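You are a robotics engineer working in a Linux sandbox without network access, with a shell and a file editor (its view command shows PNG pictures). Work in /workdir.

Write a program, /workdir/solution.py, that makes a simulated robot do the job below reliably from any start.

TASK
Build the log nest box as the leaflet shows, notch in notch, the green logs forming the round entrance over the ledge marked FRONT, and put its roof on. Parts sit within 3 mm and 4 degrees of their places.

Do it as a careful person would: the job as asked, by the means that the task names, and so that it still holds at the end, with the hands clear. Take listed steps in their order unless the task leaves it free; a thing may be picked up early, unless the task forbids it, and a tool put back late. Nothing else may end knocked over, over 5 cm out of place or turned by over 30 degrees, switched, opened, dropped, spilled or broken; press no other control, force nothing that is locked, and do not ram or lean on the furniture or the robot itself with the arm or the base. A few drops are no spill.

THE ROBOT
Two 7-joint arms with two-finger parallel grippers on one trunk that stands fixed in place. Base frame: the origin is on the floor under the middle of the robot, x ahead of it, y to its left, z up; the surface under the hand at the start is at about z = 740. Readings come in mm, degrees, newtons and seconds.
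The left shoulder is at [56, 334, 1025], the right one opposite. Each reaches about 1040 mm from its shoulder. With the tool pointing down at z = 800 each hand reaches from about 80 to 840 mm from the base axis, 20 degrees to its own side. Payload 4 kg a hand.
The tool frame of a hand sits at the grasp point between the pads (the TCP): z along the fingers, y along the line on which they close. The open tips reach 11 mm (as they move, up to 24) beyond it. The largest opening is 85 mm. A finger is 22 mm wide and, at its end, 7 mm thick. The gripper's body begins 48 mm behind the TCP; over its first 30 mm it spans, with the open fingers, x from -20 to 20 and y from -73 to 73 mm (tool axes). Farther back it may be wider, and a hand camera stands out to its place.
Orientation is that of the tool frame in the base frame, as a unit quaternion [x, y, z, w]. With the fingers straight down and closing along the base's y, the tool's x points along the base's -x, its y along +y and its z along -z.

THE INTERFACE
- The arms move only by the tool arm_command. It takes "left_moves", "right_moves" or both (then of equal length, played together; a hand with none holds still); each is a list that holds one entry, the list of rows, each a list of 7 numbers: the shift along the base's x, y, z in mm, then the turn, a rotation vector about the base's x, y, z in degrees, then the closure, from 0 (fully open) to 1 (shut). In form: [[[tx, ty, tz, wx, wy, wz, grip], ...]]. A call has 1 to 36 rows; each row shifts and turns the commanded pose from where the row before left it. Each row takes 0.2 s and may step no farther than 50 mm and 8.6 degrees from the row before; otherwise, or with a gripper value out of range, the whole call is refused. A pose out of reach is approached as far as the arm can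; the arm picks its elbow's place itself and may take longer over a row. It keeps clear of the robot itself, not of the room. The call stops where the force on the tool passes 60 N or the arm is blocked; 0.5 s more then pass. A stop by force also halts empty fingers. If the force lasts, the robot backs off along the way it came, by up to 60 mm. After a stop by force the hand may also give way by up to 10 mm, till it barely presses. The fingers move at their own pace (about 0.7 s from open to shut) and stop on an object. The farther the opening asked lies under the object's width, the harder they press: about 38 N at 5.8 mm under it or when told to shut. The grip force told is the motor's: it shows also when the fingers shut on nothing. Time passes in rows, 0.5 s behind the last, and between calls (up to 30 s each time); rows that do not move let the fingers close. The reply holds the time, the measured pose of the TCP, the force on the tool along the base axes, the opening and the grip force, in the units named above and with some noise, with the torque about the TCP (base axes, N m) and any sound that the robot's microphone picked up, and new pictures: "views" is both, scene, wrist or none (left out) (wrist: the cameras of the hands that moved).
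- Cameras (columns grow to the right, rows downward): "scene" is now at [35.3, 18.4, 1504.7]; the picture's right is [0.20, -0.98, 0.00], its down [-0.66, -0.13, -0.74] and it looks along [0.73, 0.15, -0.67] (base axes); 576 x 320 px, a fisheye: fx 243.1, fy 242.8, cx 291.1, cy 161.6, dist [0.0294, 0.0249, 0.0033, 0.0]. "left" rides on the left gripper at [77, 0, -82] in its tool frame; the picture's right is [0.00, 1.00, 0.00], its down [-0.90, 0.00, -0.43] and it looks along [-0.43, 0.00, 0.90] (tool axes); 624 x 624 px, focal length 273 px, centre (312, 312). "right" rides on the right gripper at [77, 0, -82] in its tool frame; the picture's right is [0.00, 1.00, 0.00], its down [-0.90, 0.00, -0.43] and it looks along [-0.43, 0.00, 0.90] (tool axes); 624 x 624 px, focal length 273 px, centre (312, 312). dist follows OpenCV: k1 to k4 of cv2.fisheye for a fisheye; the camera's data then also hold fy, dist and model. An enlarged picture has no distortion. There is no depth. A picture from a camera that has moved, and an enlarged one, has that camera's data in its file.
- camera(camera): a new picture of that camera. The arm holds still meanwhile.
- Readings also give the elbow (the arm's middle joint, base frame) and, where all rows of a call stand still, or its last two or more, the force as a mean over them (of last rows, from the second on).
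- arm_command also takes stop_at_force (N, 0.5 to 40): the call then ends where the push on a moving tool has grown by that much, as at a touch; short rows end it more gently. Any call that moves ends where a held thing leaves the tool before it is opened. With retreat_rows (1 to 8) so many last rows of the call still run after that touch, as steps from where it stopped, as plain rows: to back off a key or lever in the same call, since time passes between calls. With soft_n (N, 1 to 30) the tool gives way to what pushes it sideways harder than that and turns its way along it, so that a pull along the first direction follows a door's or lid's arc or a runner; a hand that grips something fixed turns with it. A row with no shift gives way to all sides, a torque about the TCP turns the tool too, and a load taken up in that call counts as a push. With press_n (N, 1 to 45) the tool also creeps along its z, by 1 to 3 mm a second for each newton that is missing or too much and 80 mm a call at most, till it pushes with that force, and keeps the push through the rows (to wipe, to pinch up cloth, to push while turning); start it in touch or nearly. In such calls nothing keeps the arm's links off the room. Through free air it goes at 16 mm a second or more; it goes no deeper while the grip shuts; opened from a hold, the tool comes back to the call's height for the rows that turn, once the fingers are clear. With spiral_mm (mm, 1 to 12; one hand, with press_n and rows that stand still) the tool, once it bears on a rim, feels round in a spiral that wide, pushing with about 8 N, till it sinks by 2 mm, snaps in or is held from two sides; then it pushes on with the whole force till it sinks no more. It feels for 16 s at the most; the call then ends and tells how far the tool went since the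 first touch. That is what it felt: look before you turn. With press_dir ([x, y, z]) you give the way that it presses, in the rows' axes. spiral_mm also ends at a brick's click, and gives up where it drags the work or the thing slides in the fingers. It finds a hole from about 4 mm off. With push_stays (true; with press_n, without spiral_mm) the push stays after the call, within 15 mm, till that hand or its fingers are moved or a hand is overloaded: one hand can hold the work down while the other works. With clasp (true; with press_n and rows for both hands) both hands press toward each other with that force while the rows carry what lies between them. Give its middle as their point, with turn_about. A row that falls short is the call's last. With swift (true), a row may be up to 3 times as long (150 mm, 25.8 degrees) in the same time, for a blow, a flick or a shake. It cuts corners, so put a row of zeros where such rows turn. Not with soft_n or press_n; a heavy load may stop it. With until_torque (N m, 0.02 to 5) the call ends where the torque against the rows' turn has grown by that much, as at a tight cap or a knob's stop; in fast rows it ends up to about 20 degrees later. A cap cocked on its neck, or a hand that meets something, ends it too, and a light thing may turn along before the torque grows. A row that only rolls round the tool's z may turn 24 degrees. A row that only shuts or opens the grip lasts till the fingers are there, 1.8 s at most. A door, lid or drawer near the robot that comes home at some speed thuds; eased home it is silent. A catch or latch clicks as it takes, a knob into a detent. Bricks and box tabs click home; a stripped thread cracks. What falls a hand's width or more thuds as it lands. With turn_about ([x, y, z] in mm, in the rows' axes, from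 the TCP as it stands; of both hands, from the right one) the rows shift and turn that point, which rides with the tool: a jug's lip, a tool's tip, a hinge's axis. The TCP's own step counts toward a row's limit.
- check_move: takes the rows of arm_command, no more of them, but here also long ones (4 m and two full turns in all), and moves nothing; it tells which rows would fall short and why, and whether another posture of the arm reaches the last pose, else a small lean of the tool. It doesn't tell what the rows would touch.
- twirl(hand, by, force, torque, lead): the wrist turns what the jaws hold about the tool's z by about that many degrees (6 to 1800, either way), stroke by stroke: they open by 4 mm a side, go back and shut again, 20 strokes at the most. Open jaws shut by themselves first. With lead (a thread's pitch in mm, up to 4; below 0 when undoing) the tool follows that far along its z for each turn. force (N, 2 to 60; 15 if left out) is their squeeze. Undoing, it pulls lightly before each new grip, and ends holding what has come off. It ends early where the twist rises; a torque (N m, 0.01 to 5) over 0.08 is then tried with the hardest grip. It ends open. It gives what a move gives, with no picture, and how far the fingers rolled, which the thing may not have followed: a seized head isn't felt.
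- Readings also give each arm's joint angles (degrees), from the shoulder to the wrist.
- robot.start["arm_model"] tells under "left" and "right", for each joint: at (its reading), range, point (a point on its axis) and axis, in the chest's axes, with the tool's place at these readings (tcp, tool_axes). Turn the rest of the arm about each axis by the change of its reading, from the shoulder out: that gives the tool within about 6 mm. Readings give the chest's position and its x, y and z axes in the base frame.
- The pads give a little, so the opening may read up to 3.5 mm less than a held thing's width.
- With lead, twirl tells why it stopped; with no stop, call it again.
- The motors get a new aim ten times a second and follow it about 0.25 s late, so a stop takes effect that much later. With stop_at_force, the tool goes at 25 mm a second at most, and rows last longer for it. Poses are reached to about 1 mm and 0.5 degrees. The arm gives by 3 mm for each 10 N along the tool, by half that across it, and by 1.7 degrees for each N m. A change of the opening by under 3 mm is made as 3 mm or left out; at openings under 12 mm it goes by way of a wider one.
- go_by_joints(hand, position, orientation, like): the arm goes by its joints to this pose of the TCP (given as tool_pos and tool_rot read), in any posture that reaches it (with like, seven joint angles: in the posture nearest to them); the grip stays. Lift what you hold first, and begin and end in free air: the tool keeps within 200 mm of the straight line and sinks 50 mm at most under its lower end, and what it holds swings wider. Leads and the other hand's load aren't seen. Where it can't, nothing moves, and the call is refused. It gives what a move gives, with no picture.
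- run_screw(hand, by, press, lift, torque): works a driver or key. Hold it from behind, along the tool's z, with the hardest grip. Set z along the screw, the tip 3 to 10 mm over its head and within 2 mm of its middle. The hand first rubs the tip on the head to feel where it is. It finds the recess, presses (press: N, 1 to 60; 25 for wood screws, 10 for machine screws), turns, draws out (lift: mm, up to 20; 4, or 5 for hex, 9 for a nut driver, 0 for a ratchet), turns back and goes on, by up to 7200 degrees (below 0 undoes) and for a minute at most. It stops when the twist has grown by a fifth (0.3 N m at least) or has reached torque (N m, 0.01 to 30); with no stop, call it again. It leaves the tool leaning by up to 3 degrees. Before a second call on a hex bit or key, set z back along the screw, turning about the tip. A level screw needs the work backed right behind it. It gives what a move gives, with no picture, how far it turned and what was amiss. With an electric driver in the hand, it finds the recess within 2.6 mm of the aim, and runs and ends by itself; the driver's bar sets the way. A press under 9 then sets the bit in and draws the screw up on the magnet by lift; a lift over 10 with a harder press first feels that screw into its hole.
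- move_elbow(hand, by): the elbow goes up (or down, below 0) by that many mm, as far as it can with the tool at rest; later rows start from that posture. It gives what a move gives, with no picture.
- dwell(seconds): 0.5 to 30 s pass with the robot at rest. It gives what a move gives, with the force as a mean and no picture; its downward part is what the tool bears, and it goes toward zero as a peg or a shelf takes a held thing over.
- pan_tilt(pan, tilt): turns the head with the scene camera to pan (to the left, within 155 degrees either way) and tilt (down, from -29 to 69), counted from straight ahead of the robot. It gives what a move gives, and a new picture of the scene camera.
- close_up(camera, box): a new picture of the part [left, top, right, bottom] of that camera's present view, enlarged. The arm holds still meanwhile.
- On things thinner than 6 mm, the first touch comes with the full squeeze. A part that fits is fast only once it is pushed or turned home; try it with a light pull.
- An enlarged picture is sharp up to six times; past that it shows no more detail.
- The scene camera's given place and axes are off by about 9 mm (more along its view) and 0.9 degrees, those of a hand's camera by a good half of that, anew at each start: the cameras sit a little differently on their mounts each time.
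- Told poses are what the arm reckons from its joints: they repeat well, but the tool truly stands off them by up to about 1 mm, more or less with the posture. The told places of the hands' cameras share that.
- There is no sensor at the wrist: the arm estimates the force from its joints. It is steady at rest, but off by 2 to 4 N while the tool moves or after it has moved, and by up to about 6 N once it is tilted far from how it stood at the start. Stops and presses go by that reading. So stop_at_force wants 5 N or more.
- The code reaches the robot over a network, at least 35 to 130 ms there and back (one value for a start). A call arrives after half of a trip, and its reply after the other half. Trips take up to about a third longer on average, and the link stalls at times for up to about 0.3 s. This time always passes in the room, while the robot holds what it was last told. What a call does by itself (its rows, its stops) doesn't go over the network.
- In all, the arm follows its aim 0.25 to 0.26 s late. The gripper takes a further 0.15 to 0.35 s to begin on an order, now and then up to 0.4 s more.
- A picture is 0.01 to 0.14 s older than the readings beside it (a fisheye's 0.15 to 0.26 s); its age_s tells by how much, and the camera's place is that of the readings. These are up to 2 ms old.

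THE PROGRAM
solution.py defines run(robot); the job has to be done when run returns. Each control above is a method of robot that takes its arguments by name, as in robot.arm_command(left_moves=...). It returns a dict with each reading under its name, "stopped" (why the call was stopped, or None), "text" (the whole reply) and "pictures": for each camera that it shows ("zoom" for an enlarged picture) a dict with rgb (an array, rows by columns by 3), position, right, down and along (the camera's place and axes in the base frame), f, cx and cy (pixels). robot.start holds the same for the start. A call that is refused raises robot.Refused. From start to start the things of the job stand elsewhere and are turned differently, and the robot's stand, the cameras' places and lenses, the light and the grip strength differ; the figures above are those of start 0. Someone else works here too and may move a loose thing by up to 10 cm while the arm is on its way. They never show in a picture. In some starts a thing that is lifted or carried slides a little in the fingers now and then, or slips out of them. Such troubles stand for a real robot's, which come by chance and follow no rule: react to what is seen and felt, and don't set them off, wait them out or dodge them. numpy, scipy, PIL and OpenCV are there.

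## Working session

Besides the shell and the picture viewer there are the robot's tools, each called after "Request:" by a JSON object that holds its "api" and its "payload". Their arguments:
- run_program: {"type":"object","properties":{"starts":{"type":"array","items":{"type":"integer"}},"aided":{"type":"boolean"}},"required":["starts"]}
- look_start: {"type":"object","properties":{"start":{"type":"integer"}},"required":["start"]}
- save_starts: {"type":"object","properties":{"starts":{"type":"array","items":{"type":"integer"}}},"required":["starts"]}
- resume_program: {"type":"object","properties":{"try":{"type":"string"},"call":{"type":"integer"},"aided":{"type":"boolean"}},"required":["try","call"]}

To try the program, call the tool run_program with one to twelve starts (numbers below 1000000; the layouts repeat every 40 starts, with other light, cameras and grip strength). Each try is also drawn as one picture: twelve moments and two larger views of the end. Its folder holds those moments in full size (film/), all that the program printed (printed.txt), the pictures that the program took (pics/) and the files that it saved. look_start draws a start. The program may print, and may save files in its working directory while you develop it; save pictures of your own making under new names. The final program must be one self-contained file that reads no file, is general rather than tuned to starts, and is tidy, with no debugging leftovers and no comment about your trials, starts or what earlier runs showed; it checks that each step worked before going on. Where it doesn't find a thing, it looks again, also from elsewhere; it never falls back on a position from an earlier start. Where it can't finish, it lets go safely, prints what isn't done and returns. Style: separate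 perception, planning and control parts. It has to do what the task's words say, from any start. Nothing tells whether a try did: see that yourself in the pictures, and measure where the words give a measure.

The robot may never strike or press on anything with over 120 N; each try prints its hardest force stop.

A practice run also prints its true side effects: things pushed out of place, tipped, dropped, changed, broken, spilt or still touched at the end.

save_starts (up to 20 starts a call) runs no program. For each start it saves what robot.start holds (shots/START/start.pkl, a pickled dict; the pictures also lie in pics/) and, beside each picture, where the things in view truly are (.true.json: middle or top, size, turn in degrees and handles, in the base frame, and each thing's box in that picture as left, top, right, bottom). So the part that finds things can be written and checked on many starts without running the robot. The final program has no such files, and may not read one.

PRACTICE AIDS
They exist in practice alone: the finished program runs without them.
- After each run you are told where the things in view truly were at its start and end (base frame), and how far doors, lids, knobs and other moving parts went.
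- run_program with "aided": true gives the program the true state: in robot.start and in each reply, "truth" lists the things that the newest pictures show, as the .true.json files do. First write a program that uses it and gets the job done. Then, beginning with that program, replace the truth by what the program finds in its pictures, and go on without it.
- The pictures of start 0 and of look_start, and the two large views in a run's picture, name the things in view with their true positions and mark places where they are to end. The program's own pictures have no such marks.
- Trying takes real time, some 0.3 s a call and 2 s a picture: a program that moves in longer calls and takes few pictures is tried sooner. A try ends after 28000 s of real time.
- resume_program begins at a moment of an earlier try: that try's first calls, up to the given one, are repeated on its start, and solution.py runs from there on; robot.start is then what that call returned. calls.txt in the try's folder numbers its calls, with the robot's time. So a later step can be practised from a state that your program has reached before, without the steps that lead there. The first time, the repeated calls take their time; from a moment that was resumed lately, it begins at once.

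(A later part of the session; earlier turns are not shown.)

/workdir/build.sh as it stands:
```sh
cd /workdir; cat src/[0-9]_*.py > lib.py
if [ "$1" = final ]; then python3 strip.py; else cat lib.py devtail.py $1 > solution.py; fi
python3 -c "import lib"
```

```bash
cd /workdir && sh build.sh && cat src/0_head.py src/1_geometry.py src/2_kit.py
```

```text
"""Builds the log nest box: eight courses of notched logs, two gables and the roof.

Lengths are in mm and angles in degrees; a pose is a 4 x 4 matrix in the robot's base frame.
"""
import copy
import functools
import itertools
from collections import Counter
from dataclasses import dataclass

import cv2
import numpy as np
from numpy.lib.stride_tricks import sliding_window_view
from scipy.optimize import least_squares, linear_sum_assignment
from scipy.spatial import ConvexHull
from scipy.spatial.transform import Rotation


# ======================================================================================
# Geometry
# ======================================================================================

def frame(position=(0, 0, 0), yaw=0.0, pitch=0.0, roll=0.0):
    """The pose at a position, turned about z, with its x raised by pitch, rolled about its x."""
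    pose = np.eye(4)
    pose[:3, :3] = Rotation.from_euler("ZYX", [yaw, -pitch, roll], degrees=True).as_matrix()
    pose[:3, 3] = position
    return pose


def twist(vector):
    """The pose of a shift and a rotation vector."""
    pose = np.eye(4)
    pose[:3, :3] = Rotation.from_rotvec(np.array(vector[3:], float), degrees=True).as_matrix()
    pose[:3, 3] = vector[:3]
    return pose


def inverse(pose):
    return np.linalg.inv(pose)


def apply(pose, points):
    """Points as a pose, or each of an array of poses, places them."""
    placed = np.asarray(points, float) @ np.swapaxes(pose[..., :3, :3], -1, -2)
    return placed + (pose[..., None, :3, 3] if pose.ndim > 2 else pose[:3, 3])


def raised(pose, by):
    return frame((0, 0, by)) @ pose


def shifted(pose, step):
    """The pose after a shift and a turn about its origin, both in base axes."""
    return frame(pose[:3, 3]) @ twist(step) @ frame(-pose[:3, 3]) @ pose


def step_between(start, end):
    """The shift and the rotation vector, in base axes, that lead from one pose to another."""
    turn = Rotation.from_matrix(end[:3, :3] @ start[:3, :3].T).as_rotvec(degrees=True)
    return np.concatenate([end[:3, 3] - start[:3, 3], turn])


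def deviation(nominal, pose):
    """The shift and turn of a pose from a nominal one, in the nominal one's axes."""
    return step_between(np.eye(4), inverse(nominal) @ pose)


def distance(a, b):
    """How far two poses lie apart, seen from above."""
    return float(np.linalg.norm(a[:2, 3] - b[:2, 3]))


def heading(pose):
    return float(np.degrees(np.arctan2(pose[1, 0], pose[0, 0])))


def wrap(angle, period=360.0):
    return (angle + period / 2) % period - period / 2


def box(xs, ys, zs):
    return np.array(list(itertools.product(xs, ys, zs)), float)


class Solid:
    """A union of convex pieces, each given by its corners."""

    def __init__(self, pieces):
        self.pieces = [np.asarray(piece, float) for piece in pieces]
        self.hulls = [ConvexHull(piece) for piece in self.pieces]
        faces = [np.unique(hull.equations.round(5) + 0.0, axis=0) for hull in self.hulls]
        most = max(len(planes) for planes in faces)
        self.planes = np.array([np.resize(planes, (most, 4)) for planes in faces])
        corners = np.concatenate(self.pieces)
        self.low, self.high = corners.min(axis=0), corners.max(axis=0)

    def surfaces(self, spacing):
        """For each piece, points all over its surface."""
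        def covering(a, b, c):
            count = int(max(np.linalg.norm(side) for side in (a - b, b - c, c - a)) / spacing) + 1
            u, v = np.array(np.triu_indices(count + 1))[..., None] / count
            return a * u + b * (v - u) + c * (1 - v)

        def thinned(points):
            return points[np.unique(np.round(points * 1.5 / spacing), axis=0, return_index=True)[1]]

        return [np.concatenate([piece, thinned(np.concatenate([covering(*piece[face]) for face in hull.simplices]))])
                for piece, hull in zip(self.pieces, self.hulls)]

    def distance(self, points):
        """How far points lie outside the solid at least (below 0 inside)."""
        sides = np.tensordot(points, self.planes[..., :3], ([-1], [2])) + self.planes[..., 3]
        return sides.max(axis=-1).min(axis=-1)

    def hides(self, eye, points, margin=-0.3):
        """Which points the solid, grown by margin, hides from the eye."""
        hidden = np.zeros(len(points), bool)
        rays = points - eye
        with np.errstate(divide="ignore", invalid="ignore"):
            low, high = (self.low - margin - eye) / rays, (self.high + margin - eye) / rays
            enter = np.minimum(low, high).max(axis=1)
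            near = (enter < np.maximum(low, high).min(axis=1)) & (enter < 1)
            at_eye = self.planes[..., :3] @ eye + self.planes[..., 3] - margin
            rate = np.tensordot(rays[near], self.planes[..., :3], ([-1], [2]))
            crossing = -at_eye / rate
        enter = np.where(rate < 0, crossing, 0.0).max(axis=2).clip(0)
        leave = np.where(rate >= 0, crossing, 1.0).min(axis=2).clip(max=1)
        hidden[near] = (enter < leave).any(axis=1)
        return hidden


class Shape(Solid):
    """A solid with points along its edges; each has its edge's direction and its wedge."""

    def __init__(self, pieces, spacing=3.0):
        super().__init__(pieces)
        points, tangents = [], []
        for corners, hull in zip(self.pieces, self.hulls):
            for face, neighbours in enumerate(hull.neighbors):
                for k, other in enumerate(neighbours):
                    if other < face or hull.equations[face, :3] @ hull.equations[other, :3] > 0.9999:
                        continue
                    a, b = corners[np.delete(hull.simplices[face], k)]
                    length = np.linalg.norm(b - a)
                    if length < 4.0:
                        continue
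                    count = int(round(length / (spacing if length > 25 else spacing / 2)))
                    points.extend(a + (b - a) * (np.arange(count)[:, None] + 1) / (count + 1))
                    tangents.extend([(b - a) / length] * count)
        points, first = np.unique(np.round(points, 3), axis=0, return_index=True)
        tangents = np.array(tangents)[first]
        u = np.cross(tangents, [0.31, 0.52, 0.80])
        u /= np.linalg.norm(u, axis=1, keepdims=True)
        v = np.cross(tangents, u)
        angles = np.linspace(0, 2 * np.pi, 120, endpoint=False)
        inward, share = np.zeros_like(points), np.zeros(len(points))
        for angle in angles:
            way = np.cos(angle) * u + np.sin(angle) * v
            inside = self.distance(points + 0.3 * way) < 1e-3
            inward += way * inside[:, None]
            share += inside / len(angles)
        real = (np.abs(share - 0.5) > 0.012) & (share < 0.9) & (share > 0.05)
        self.points, self.tangents = points[real], tangents[real]
        self.inward = inward[real] / np.linalg.norm(inward[real], axis=1, keepdims=True)
        self.half_angle = share[real] * np.pi


def carved(section, stations):
    """Convex pieces of a bar along x with a (y, z) section, cut to (x, bottom, top) stations."""
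    def cut(x, bottom, top):
        levels = [bottom, top] + [z for _, z in section if bottom < z < top]
        widths = np.interp(levels, [z for _, z in section], [y for y, _ in section])
        return [(x, side * y, z) for y, z in zip(widths, levels) for side in (-1, 1)]

    whole = [(-x, bottom, top) for x, bottom, top in stations[::-1] if x > 0] + list(stations)
    return [cut(*a) + cut(*b) for a, b in zip(whole, whole[1:]) if b[0] > a[0]]


# ======================================================================================
# The kit, the leaflet's plan and the gripper
# ======================================================================================

TABLE_Z = 740.0
NOTCH = 58.0            # from a log's middle to the middle of a notch
COURSE = 16.25          # the rise from one course to the next
SILL_Z = 16.2           # the axis of the base's two sills above the table
SLOPE = 0.625           # of the gables and the roof
GABLE_TOP = 55.5
LOG_SECTION = [(7.2, -16), (9.1, -12), (10, -7), (10, 7), (9.1, 12), (7.2, 16)]
NOTCH_PROFILE = [(NOTCH - 12.6, 0), (NOTCH - 10.6, 2.5), (NOTCH - 10.6, 7.9), (NOTCH + 10.6, 7.9),
                 (NOTCH + 10.6, 2.5), (NOTCH + 12.6, 0), (82.5, 0)]


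def log_pieces(hollow=()):
    """A log about its middle; hollow is the (x, z) outline of a cut in the middle of its top."""
    return carved(LOG_SECTION, [(x, -16, z) for x, z in hollow]
                  + [(x, depth - 16, 16 - depth) for x, depth in NOTCH_PROFILE])


def gable_pieces():
    return carved([(10, -16), (10, 60)],
                  [(x, depth - 16, GABLE_TOP - SLOPE * x) for x, depth in [(0, 0)] + NOTCH_PROFILE])


def roof_pieces():
    """The roof about the point under its middle that is level with its eaves."""
    slabs = [[(x, side * y, SLOPE * (100 - y) + z) for x in (-95, 95) for y in (0, 100) for z in (0, 10)]
             for side in (-1, 1)]
    return slabs + [box((-97.3, 97.3), (-10.7, 10.7), (65.6, 88))]


def base_pieces():
    """The base about the foot of the box's axis; its x runs from the FRONT ledge to the back."""
    sill = carved(LOG_SECTION, [(x, -2.5, 16 - depth) for x, depth in NOTCH_PROFILE])
    cleats = [box((-21.5, 21.5), (side * 85, side * 101), (0, 12)) for side in (-1, 1)]
    cleats += [box(xs, (-21.5, 21.5), (0, 12)) for xs in ((-128, -112), (85, 101))]
    body = [box((-111.7, 84.6), (-84.6, 84.6), (0, 15.5))]
    return body + [np.add(piece, (0, y, SILL_Z)) for piece in sill for y in (-NOTCH, NOTCH)], cleats


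class Kind:
    """A kind of part with a certain face up, and how the fingers take it from above."""

    def __init__(self, stock, pieces, bulk=None, width=20.0, tip_z=-9.0, offsets=(0, -14, 14, -27, 27),
                 awkward=(), drop_in=16.0, two_way=True):
        self.stock = stock          # what the part is, however it lies
        self.green = stock in ("green log", "roof")
        self.shape = Shape(pieces)
        self.bulk = Solid(bulk or [np.concatenate(pieces)])     # a simple solid round it, to keep clear of
        self.skin = np.concatenate(self.bulk.surfaces(7.0))
        grid = box(*(np.arange(low + 2, high, (high - low) / 24) for low, high in zip(self.shape.low, self.shape.high)))
        around = [self.shape.distance(grid + step) < 0.01 for step in np.vstack([2 * np.eye(3), -2 * np.eye(3)])]
        self.core = grid[np.all(around, axis=0)]                # points well inside it
        self.width = width          # the opening that the gripper reads on it
        self.openings = [min(width + room, 85.0) for room in (16, 11, 7)]
        self.tip_z = tip_z          # how low on it the fingertips come
        self.offsets = offsets      # where along it the fingers take it
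        self.awkward = awkward      # (offset, tip_z) of holds for when those are blocked
        self.drop_in = drop_in      # how far it sinks into what carries it
        self.two_way = two_way      # whether it is the same with its ends swapped
        self.turns = []             # (kind, its pose in this one's frame) after a quarter turn about its length

    def on_side(self, **holding):
        """The kind of this part when it has fallen on its side."""
        lay = frame(roll=90) @ frame((0, 0, -(self.shape.low[2] + self.shape.high[2]) / 2))
        flat = Kind(self.stock, [apply(lay, piece) for piece in self.shape.pieces], tip_z=-6.5,
                    width=self.shape.high[2] - self.shape.low[2], **holding)
        flat.turns_into(self, lay)
        return flat

    def turns_into(self, other, pose):
        self.turns.append((other, pose))
        other.turns.append((self, inverse(pose)))


def make_base():
    pieces, cleats = base_pieces()
    sills = [np.concatenate(pieces[1 + k::2]) for k in (0, 1)]
    return Kind("base", pieces, [pieces[0], *sills, *cleats])


ENTRANCE_PIECES = log_pieces([(0, 2), (7.5, 4), (13, 9.5), (15, 16)])
LOG_HOLDS = ((-73, -9), (73, -9), (-24, 5), (24, 5))
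FLAT_HOLDS = ((-74, -6.5), (74, -6.5))
BASE = make_base()
WALL = Kind("wall log", log_pieces(), awkward=LOG_HOLDS)
HOLE_UP = Kind("green log", ENTRANCE_PIECES, offsets=(-24, 24), awkward=LOG_HOLDS)
HOLE_DOWN = Kind("green log", [np.multiply(piece, (1, 1, -1)) for piece in ENTRANCE_PIECES], offsets=(-24, 24),
                 awkward=LOG_HOLDS)
GABLE = Kind("gable", gable_pieces(), tip_z=10.0, awkward=((-44, -5), (44, -5), (0, 30)))
ROOF = Kind("roof", roof_pieces(), [np.concatenate(roof_pieces()[:2]), roof_pieces()[2]], width=22.0, tip_z=70.0,
            offsets=(0, -12, 12), drop_in=62.0)
WALL_FLAT = WALL.on_side(offsets=(0, -30, 30), awkward=FLAT_HOLDS)
GREEN_FLAT = HOLE_UP.on_side(offsets=(-30, 30), awkward=FLAT_HOLDS, two_way=False)
GABLE_FLAT = GABLE.on_side(offsets=(0,), two_way=False)
WALL_FLAT.turns_into(WALL, frame(roll=-90))
GREEN_FLAT.turns_into(HOLE_DOWN, frame(roll=-90))
KINDS = (WALL, HOLE_UP, HOLE_DOWN, GABLE, ROOF, WALL_FLAT, GREEN_FLAT, GABLE_FLAT)


@dataclass(eq=False)
class Part:
    kind: Kind
    pose: np.ndarray


@dataclass(frozen=True, eq=False)
class Slot:
    """A part's place in the base's frame, and the leaflet's step that fills it."""
    name: str
    kind: Kind
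    pose: np.ndarray
    step: int


def leaflet():
    slots = []
    for course in range(1, 10):
        z = SILL_Z + COURSE * course
        if course % 2:
            places = {"back": frame((NOTCH, 0, z), 90), "front": frame((-NOTCH, 0, z), 90)}
        else:
            places = {"left": frame((0, NOTCH, z)), "right": frame((0, -NOTCH, z))}
        for side, pose in places.items():
            kind = GABLE if course == 9 else {("front", 5): HOLE_UP, ("front", 7): HOLE_DOWN}.get((side, course), WALL)
            slots.append(Slot(f"step {course + 1}, {side} {kind.stock}", kind, pose, course + 1))
    roof_z = SILL_Z + 9 * COURSE + GABLE_TOP - SLOPE * 100 + 0.5
    return slots + [Slot("step 11, roof", ROOF, frame((0, 0, roof_z)), 11)]


def finger_reach(opening):
    """How far the fingertips stand beyond the TCP."""
    return float(np.interp(opening, [0, 20, 40, 60, 85], [24.3, 24.0, 22.3, 18.8, 11.0]))


def gripper_pieces(opening):
    """The fingers, their links and the gripper's body, in the tool frame."""
    inner, tip = opening / 2, finger_reach(opening)
    pieces = [box((-38, 38), (-45, 45), (-200, -92)), box((-18, 18), (-45, 45), (-92, -46))]
    for side in (-1, 1):
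        pieces.append(box((-11, 11), (side * inner, side * (inner + 6.7)), (tip - 38, tip)))
        pieces.append(box((-8, 8), (side * (inner + 6.7), side * (inner + 13.3)), (tip - 38, tip - 5)))
        pieces.append(np.concatenate([box((-15, 15), (side * inner, side * (inner + 16)), (tip - 38,)),
                                      box((-15, 15), (side * (inner + 32),), (tip - 45,)),
                                      box((-20, 20), (side * 8, side * 73), (-64, -80))]))
    return pieces


HAND_FITTINGS = [box((62, 102), (-24, 24), (-120, -80)), box((-58, -35), (-24, 24), (-127, -83))]
WRIST = box((-46, 46), (-46, 46), (-360, -200))


@functools.cache
def hand_skin(opening):
    """Points all over the hand and the wrist, in the tool frame."""
    pieces = gripper_pieces(opening)
    return np.concatenate(Solid(pieces[2:]).surfaces(6.0) + Solid(pieces[:2] + HAND_FITTINGS).surfaces(12.0)
                          + Solid([WRIST]).surfaces(25.0))
```

```bash
cd /workdir && cat src/3_perception.py
```

```text
# ======================================================================================
# Perception
# ======================================================================================

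class View:
    """A picture of a hand camera, with the places of the camera and the gripper."""

    def __init__(self, picture, tool, opening):
        self.rgb = picture["rgb"].astype(np.float32)
        self.focal, self.centre = picture["f"], np.array([picture["cx"], picture["cy"]]) - 0.5
        axes = np.array([picture["right"], picture["down"], picture["along"]], float).T
        self.told = np.eye(4)
        self.told[:3, :3] = Rotation.from_matrix(axes).as_matrix()
        self.told[:3, 3] = picture["position"]
        self.camera = self.told
        self.tool, self.gripper = tool, Solid(gripper_pieces(opening))
        red, green, blue = np.moveaxis(cv2.GaussianBlur(self.rgb, (0, 0), 0.7) + 10, 2, 0)
        glare = ((red - 235) / 25).clip(0, 1) * (green / red).clip(0, 1) ** 4
        self.warmth = np.log((red + green) / (2 * blue)) + 0.4 * glare
        self.redness = np.log(red / green) + 0.3 * glare

    def table_tint(self):
        """The warmth and redness of the table top, which is the bluest thing in sight."""
        rows = slice(len(self.rgb) // 2)
        warmth, redness = self.warmth[rows], self.redness[rows]
        table = warmth < np.percentile(warmth, 25)
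        return np.array([np.median(warmth[table]), np.median(redness[table])])

    def balance(self, tint):
        """Takes out the colour cast, so that the table's tint reads 0."""
        self.warmth -= tint[0]
        self.redness -= tint[1]
        return self

    def calibrate(self, mount_error):
        self.camera = self.told @ twist(mount_error)
        return self

    def pixels(self, in_camera):
        return self.focal * in_camera[..., :2] / in_camera[..., 2:].clip(1.0) + self.centre

    def sees(self, points, obstacles=(), border=6):
        """Which points lie in the picture, clear of the gripper and of (solid, pose) obstacles."""
        in_camera = apply(inverse(self.camera), points)
        pixels = self.pixels(in_camera)
        size = np.array(self.rgb.shape[1::-1])
        seen = (in_camera[:, 2] > 20) & (pixels > border).all(axis=1) & (pixels < size - border).all(axis=1)
        for solid, pose, margin in [(self.gripper, self.tool, 1.5)] + [(*o, -0.3) for o in obstacles]:
            local = inverse(pose)
            seen[seen] = ~solid.hides(apply(local, self.camera[:3, 3]), apply(local, points[seen]), margin)
        return seen


def sample(image, pixels):
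    flat = pixels.reshape(len(pixels), -1, 2).astype(np.float32)
    values = cv2.remap(image, flat, None, cv2.INTER_LINEAR, borderMode=cv2.BORDER_REPLICATE)
    return values.reshape(pixels.shape[:-1] + image.shape[2:])


class EdgeProbe:
    """The visible edge points of a shape in a view, and how edge-like the picture is across them."""

    def __init__(self, view, shape, pose, obstacles, radius, outline_only=False):
        eye = apply(inverse(pose), view.camera[:3, 3])
        sight = shape.points - eye
        sight -= shape.tangents * (sight * shape.tangents).sum(axis=1, keepdims=True)
        sight /= np.linalg.norm(sight, axis=1, keepdims=True)
        outline = np.abs((sight * shape.inward).sum(axis=1)) < np.cos(shape.half_angle)
        keep = outline if outline_only else outline | (np.abs(shape.half_angle - np.pi / 2) > 0.35)
        keep = np.flatnonzero(keep)
        keep = keep[view.sees(apply(pose, shape.points[keep]), [(shape, pose), *obstacles])]
        self.view = view
        self.points, self.outline = shape.points[keep], outline[keep]
        self.lengthwise = np.abs(shape.tangents[keep, 0]) > 0.7
        self.offsets = np.arange(-radius, radius + 0.01, 0.5)
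        if not len(keep):
            self.strength = self.step = self.inside = np.zeros((0, len(self.offsets)))
            self.pixels = self.normals = np.zeros((0, 2))
            return
        relative = inverse(view.camera) @ pose
        self.pixels = view.pixels(apply(relative, self.points))
        along = view.pixels(apply(relative, self.points + shape.tangents[keep])) - self.pixels
        along /= np.linalg.norm(along, axis=1, keepdims=True) + 1e-9
        self.normals = along[:, ::-1] * [1, -1]
        inward = view.pixels(apply(relative, self.points + shape.inward[keep])) - self.pixels
        self.normals *= np.where((self.normals * inward).sum(axis=1) > 0, -1, 1)[:, None]
        wide = np.arange(-radius - 2.5, radius + 2.51, 0.5)
        grid = (self.pixels[:, None, None] + wide[:, None, None] * self.normals[:, None, None]
                + np.array([-1.5, 0, 1.5])[:, None] * along[:, None, None])
        colour = sample(view.rgb, grid).mean(axis=2)
        warm = sample(view.warmth, grid).mean(axis=2).clip(0.12, 0.47)
        change = np.linalg.norm(colour[:, 6:-4] - colour[:, 4:-6], axis=2)
        self.strength = change / (colour[:, 5:-5].mean(axis=2) + 60)
        self.step = ((warm[:, :-10] - warm[:, 10:]) / 0.35).clip(0, 1) * self.outline[:, None]
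        self.inside = (warm[:, :-10] - 0.12) / 0.35

    def shift(self, relative):
        """How far each point lies across its edge for another pose of the shape in the camera."""
        return ((self.view.pixels(apply(relative, self.points)) - self.pixels) * self.normals).sum(axis=-1)

    def nearest_edges(self, shift, spread, against_table):
        """For each point, the offset of the edge near shift, and how much it can be trusted."""
        if against_table:
            evidence = np.minimum(self.strength, 0.6) ** 2 * (0.15 + self.step)
        else:
            evidence = np.minimum(self.strength, 0.25) ** 2 * (0.05 + self.inside)
        evidence = evidence * np.exp(-0.5 * ((self.offsets - shift[:, None]) / spread) ** 2)
        total = evidence.sum(axis=1)
        return (evidence @ self.offsets + 1e-9 * shift) / (total + 1e-9), total / (total + 0.01 * spread)

    def hits(self):
        """For each point, from 0 to 1, how well it lies on an edge with wood or green behind it."""
        near = np.abs(self.offsets) <= self.offsets[-1] / 3 + 0.01
        peak = self.strength[:, near].max(axis=1)
        sharp = peak / (self.strength[:, ~near].max(axis=1) + 1e-6)
        return (peak / 0.06).clip(0, 1) * ((sharp - 0.7) / 0.3).clip(0, 1) * self.inside[:, near].max(axis=1)


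def fit(sights, place, start, prior, radii, against_table=True):
    """Finds the parameters x at which shapes' edges lie best on the pictures' edges.

    sights are (view, shape, obstacles); place(x) gives each sight's pose in its camera's frame;
    prior is how far each parameter is expected to lie from its start.
    """
    start, prior = np.array(start, float), np.array(prior, float)
    x = start.copy()
    for radius in radii:
        poses = place(x)
        probes = [EdgeProbe(view, shape, view.camera @ pose, obstacles, radius, outline_only=radius > 6)
                  for (view, shape, obstacles), pose in zip(sights, poses)]
        slopes = np.array([np.concatenate([p.shift(q) for p, q in zip(probes, place(x + 0.01 * unit))]) / 0.01
                           for unit in np.eye(len(x))]).T
        bounds = np.cumsum([len(p.points) for p in probes])[:-1]
        change = np.zeros(len(x))
        for spread in np.geomspace(radius / 1.6, max(radius / 4, 0.8), 10):
            found = [probe.nearest_edges(shift, spread, against_table)
                     for probe, shift in zip(probes, np.split(slopes @ change, bounds))]
            offsets, weights = (np.concatenate(column) for column in zip(*found))
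            weighted = slopes.T * weights / 4.0
            change = np.linalg.solve(weighted @ slopes + np.diag(prior ** -2.0),
                                     weighted @ offsets - (x - start) / prior ** 2)
        x += change
    return x


def shapes_of(parts):
    return [(part.kind.shape, part.pose) for part in parts]


def locate(views, kind, pose, others, prior, radii=(10, 5, 3), against_table=True):
    """The pose near the given one that fits the views.

    prior is its doubt in shift and turn: along the part, across it and upward.
    """
    axes = frame(pose[:3, 3], heading(pose))

    def moved(x):
        return axes @ twist(x) @ inverse(axes) @ pose

    sights = [(view, kind.shape, shapes_of(others)) for view in views]
    return moved(fit(sights, lambda x: [inverse(view.camera) @ moved(x) for view in views], np.zeros(6),
                     prior, radii, against_table))


def support(views, kind, pose, others):
    """The share of a part's edges that the views bear out (along or across it, whichever is less).

    It is None where too little of the part is in sight to tell.
    """
    def radius(view):
        return 4.5 if np.linalg.norm(view.camera[:3, 3] - pose[:3, 3]) < 190 else 3

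    probes = [EdgeProbe(view, kind.shape, pose, shapes_of(others), radius(view)) for view in views]
    hits = np.concatenate([probe.hits() for probe in probes])
    lengthwise = np.concatenate([probe.lengthwise for probe in probes])
    if min(lengthwise.sum(), (~lengthwise).sum()) < 12:
        return None
    return min(hits[lengthwise].mean(), hits[~lengthwise].mean())


def slide(before, after, kind, pose):
    """How a held part has moved in the fingers between two views, in its own frame; None if it can't be told.

    pose is the part's at the first view. The pictures are compared across the part's edges.
    """
    def standard(profiles):
        profiles = np.sqrt(np.minimum(profiles, 0.25))
        profiles = profiles - profiles.mean(axis=-1, keepdims=True)
        return profiles / np.sqrt((profiles ** 2).sum(axis=-1, keepdims=True) + 0.02)

    reach = 24
    after = copy.copy(after)
    after.camera, after.tool, after.gripper = before.camera, before.tool, before.gripper
    was, now = EdgeProbe(before, kind.shape, pose, [], 4), EdgeProbe(after, kind.shape, pose, [], 4 + reach)
    pattern = standard(was.strength)
    likeness = np.einsum("ik,isk->is", pattern, standard(sliding_window_view(now.strength, len(was.offsets), axis=1)))
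    weights = 1 / np.where(was.lengthwise, was.lengthwise.sum(), (~was.lengthwise).sum())
    weights /= weights @ (pattern ** 2).sum(axis=1)
    best = np.zeros(3)
    for steps in (box(range(-6, 7), range(-16, 3), range(-6, 7)), box(*[np.linspace(-1, 1, 9)] * 3)):
        trials = best + steps
        moves = np.array([frame((x, 0, z), pitch=pitch) for x, z, pitch in trials])
        columns = 2 * (was.shift(inverse(before.camera) @ pose @ moves) + reach)
        scores = sample(np.float32(likeness), np.stack(np.broadcast_arrays(columns, range(len(weights))), axis=-1))
        scores = scores @ weights - 0.02 * np.abs(trials[:, ::2]).sum(axis=1)
        best = trials[scores.argmax()]
    trace("    slide", best, scores.max())  # dev
    return frame((best[0], 0, best[1]), pitch=best[2]) if scores.max() > 0.4 else None


ON_TABLE = (6, 6, 0.01, 0.01, 0.01, 4)
IN_BOX = (1, 1, 1, 1, 1, 1)


def resting(kind, x, y, yaw):
    """The pose of a part that rests on the table."""
    return frame((x, y, TABLE_Z - kind.shape.low[2]), yaw)


class TableMap:
    """What stands on the table, from above: a cell is free if any view sees the table through it."""

    CELL = 3.0
    XS, YS = np.arange(360, 1030, CELL), np.arange(-720, 720, CELL)

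    def __init__(self, views):
        self.views = views
        self.clear = [self.clear_pixels(view) for view in views]
        self.levels = {}

    @staticmethod
    def clear_pixels(view):
        height, width = view.warmth.shape
        grid = np.stack(np.meshgrid(np.arange(4, width, 8), np.arange(4, height, 8)), axis=-1).reshape(-1, 2)
        rays = np.column_stack([(grid - view.centre) / view.focal, np.ones(len(grid))])
        clear = view.sees(apply(view.camera, 300 * rays), border=0).reshape(height // 8, width // 8)
        clear = cv2.erode(clear.astype(np.float32), np.ones((3, 3)), borderValue=0)
        return cv2.resize(clear, (width, height))

    def probe(self, points):
        """How surely each point is filled (nan where no view sees it), and how green it is."""
        filled, green, seen = np.full(points.shape[:-1], np.nan), 0.0, 0
        for view, clear in zip(self.views, self.clear):
            pixels = view.pixels(apply(inverse(view.camera), points)).clip(-1, 2000)
            valid = sample(clear, pixels) > 0.99
            warm = ((sample(view.warmth, pixels) - 0.15) / 0.25).clip(0, 1)
            filled = np.fmin(filled, np.where(valid, warm, np.nan))
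            green = green + valid * (sample(view.redness, pixels) < 0.17)
            seen = seen + valid
        return filled, green / np.maximum(seen, 1)

    def level(self, height):
        if height not in self.levels:
            cells = np.stack(np.meshgrid(self.XS, self.YS, [TABLE_Z + height], indexing="ij"), axis=-1)[:, :, 0]
            filled, green = self.probe(cells)
            self.levels[height] = np.nan_to_num(filled, nan=0.3), green
        return self.levels[height]

    def top(self):
        """The space over the table top, as far as the views show it."""
        free = cv2.morphologyEx(np.uint8(self.level(0)[0] < 0.05), cv2.MORPH_OPEN, np.ones((9, 9)))
        _, labels, stats, _ = cv2.connectedComponentsWithStats(free)
        i, j = np.nonzero(labels == 1 + stats[1:, cv2.CC_STAT_AREA].argmax())
        corners = cv2.boxPoints(cv2.minAreaRect(np.float32([self.XS[i], self.YS[j]]).T))
        return Solid([[(x, y, z) for x, y in corners for z in (0, 2 * TABLE_Z)]])

    def hollowness(self, part):
        """The share of a part's inside through which the table is seen."""
        return (self.probe(apply(part.pose, part.kind.core))[0] < 0.15).mean()

    def template(self, outlines, yaw):
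        """Weights that add up the cells inside convex outlines, and those in a band round them."""
        outlines = [apply(frame(yaw=yaw), points)[:, 1::-1] / self.CELL for points in outlines]
        half = int(np.abs(np.concatenate(outlines)).max()) + 5
        inside = np.zeros((2 * half + 1,) * 2, np.uint8)
        for points in outlines:
            cv2.fillConvexPoly(inside, cv2.convexHull(np.int32((points + half) * 16)), 1, shift=4)
        band = cv2.dilate(inside, np.ones((7, 7))) - cv2.dilate(inside, np.ones((3, 3)))
        inside = cv2.erode(inside, np.ones((3, 3)))
        return inside / inside.sum(), band / band.sum()

    def unexplained(self, known):
        """0 for the cells that known parts cover, 1 for the others."""
        cells = np.ones((len(self.XS), len(self.YS)), np.float32)
        for part in known:
            corners = (apply(part.pose, part.kind.skin)[:, 1::-1] - (self.YS[0], self.XS[0])) / self.CELL
            cv2.fillConvexPoly(cells, cv2.convexHull(np.int32(corners * 16)), 0, shift=4)
        return cells

    def candidates(self, kind, known=(), most=30):
        """Poses at which a resting part of this kind may be, the likeliest first."""
        pieces = [points - (0, 0, kind.shape.low[2]) for points in kind.bulk.surfaces(4.0)]
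        top = np.concatenate(pieces)[:, 2].max()
        yaws = np.arange(-88, 92 if kind.two_way else 272, 4.0)
        scores = np.zeros((len(yaws), len(self.XS), len(self.YS)), np.float32)
        for height in [10, int(0.7 * top)] if top > 50 else [10]:
            filled, green = self.level(height)
            filled = filled * self.unexplained(known)
            own = filled * (green if kind.green else 1 - green)
            outlines = [points[points[:, 2] >= height] for points in pieces if points[:, 2].max() >= height]
            for score, yaw in zip(scores, yaws):
                inside, band = self.template(outlines, yaw)
                score += cv2.filter2D(own, -1, inside) - (cv2.filter2D(filled, -1, band) if height == 10 else 1)
        best, best_yaw = scores.max(axis=0), scores.argmax(axis=0)
        peaks = np.argwhere((best == cv2.dilate(best, np.ones((11, 11)))) & (best > 0.35))
        peaks = sorted(peaks, key=lambda cell: -best[tuple(cell)])[:most]
        return [resting(kind, self.XS[i], self.YS[j], yaws[best_yaw[i, j]]) for i, j in peaks]


def overlap(a, b):
    inside = a.kind.bulk.distance(apply(inverse(a.pose) @ b.pose, b.kind.shape.points[::4])) < -2.5
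    return inside.mean() > 0.03 or np.linalg.norm(a.pose[:3, 3] - b.pose[:3, 3]) < 12


def facing(views, pose, most=4):
    """The views that see a place best."""
    def slant(view):
        sight = pose[:3, 3] - view.camera[:3, 3]
        return np.linalg.norm(sight) ** 2 / -sight[2]

    return sorted((view for view in views if view.sees(pose[None, :3, 3])[0]), key=slant)[:most]


def still_needed(needed, parts):
    """The needed kinds that are left when each part has met one need, of its own kind if it can."""
    left = list(needed)
    for part in sorted(parts, key=lambda part: part.kind not in needed):
        if same := [kind for kind in left if kind.stock == part.kind.stock]:
            left.remove(part.kind if part.kind in same else same[0])
    return left


def lying_ways(kinds):
    """All kinds that these parts can be, as they may lie."""
    return [kind for kind in KINDS if any(kind.stock == other.stock for other in kinds)]


def rate_guesses(table, guesses, known, top):
    """(rating, part) for the parts that rest where the guesses are, each fitted to the views."""
    def rate(kind, pose):
        views = facing(table.views, pose, 3)
        part = Part(kind, locate(views, kind, pose, known, ON_TABLE, (8, 5, 3)))
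        return (support(views, kind, part.pose, known) or 0.0) - 10 * table.hollowness(part), part

    rated = []
    for part in guesses:
        if (facing(table.views, part.pose) and top.distance(part.pose[:3, 3]) < -15 and table.hollowness(part) < 0.2
                and not any(overlap(other, part) for other in known)):
            rated.append(rate(part.kind, part.pose))
            if rated[-1][0] < 0.6:
                starts = [part.pose @ frame((along, 0, 0)) for along in (-18, 18)]
                rated += [rate(part.kind, start) for start in starts if facing(table.views, start)]
    return rated


def choose(rated, least, needed, known):
    """The best of the rated parts that are needed and could all be there together; upright ones are likelier."""
    chosen = []
    while True:
        left = still_needed(needed, chosen)
        rated = [(rating, part) for rating, part in rated if rating > least and part.kind in lying_ways(left)
                 and not any(overlap(other, part) for other in known + chosen)]
        if not rated:
            return chosen
        chosen.append(max(rated, key=lambda pair: pair[0] + 0.1 * (pair[1].kind in left))[1])
        chosen[-1].rating = max(rated, key=lambda pair: pair[1] is chosen[-1])[0]  # dev


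def find_parts(table, needed, known, top, least, former=()):
    """The needed parts that rest on the table top beside the known ones and are rated above least.

    The plain ones are found first, so that they don't blur the rest; former parts count as likely to be still there.
    """
    found = []
    for bar in (0.7, least):
        left, present = still_needed(needed, found), known + found
        guesses = [Part(kind, pose) for kind in lying_ways(left) for pose in table.candidates(kind, present)]
        rated = [(rating + 0.1, part) for rating, part in rate_guesses(table, former, present, top)]
        found += choose(rated + rate_guesses(table, guesses, present, top), bar, left, present)
    return found


def find_base(views):
    """The base's pose, its FRONT ledge told from its other sides by the sills; None if it isn't seen."""
    middle = frame(((BASE.shape.low[0] + BASE.shape.high[0]) / 2, 0, 0))
    rated = []
    for pose, turn in itertools.product(TableMap(views).candidates(BASE, most=2), (0, 90, 180, 270)):
        start = pose @ middle @ frame(yaw=turn) @ inverse(middle)
        for view in facing(views, start, 2):
            found = locate([view], BASE, start, [], (15, 15, 8, 1, 1, 4), (16, 10, 5, 3))
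            rated.append((support([view], BASE, found, []) or 0.0, found))
    rating, pose = max(rated, key=lambda pair: pair[0], default=(0.0, None))
    return frame((*pose[:2, 3], TABLE_Z), heading(pose)) if rating > 0.62 else None


def calibrate(views, base):
    """A hand camera's mount error and the base's pose, from views of the base."""
    def base_pose(x):
        return frame(base[:3, 3] + x[6:9], heading(base) + x[9])

    def place(x):
        return [inverse(view.told @ twist(x[:6])) @ base_pose(x) for view in views]

    corners = BASE.shape.points[::40]
    seen = [locate([view], BASE, base, [], (15, 15, 10, 1, 1, 2), (20, 14, 9, 5, 3)) for view in views]
    seen = [apply(inverse(view.camera) @ pose, corners) for view, pose in zip(views, seen)]
    prior = np.array([6, 6, 6, 0.7, 0.7, 0.7, 15, 15, 2, 3])

    def misfit(x):
        gaps = [(apply(pose, corners) - points).ravel() for pose, points in zip(place(x), seen)]
        return np.concatenate(gaps + [2 * x / prior])

    x = least_squares(misfit, np.zeros(10), loss="soft_l1").x
    x = fit([(view, BASE.shape, []) for view in views], place, x, prior, (5, 3, 3))
    return x[:6], base_pose(x)
```

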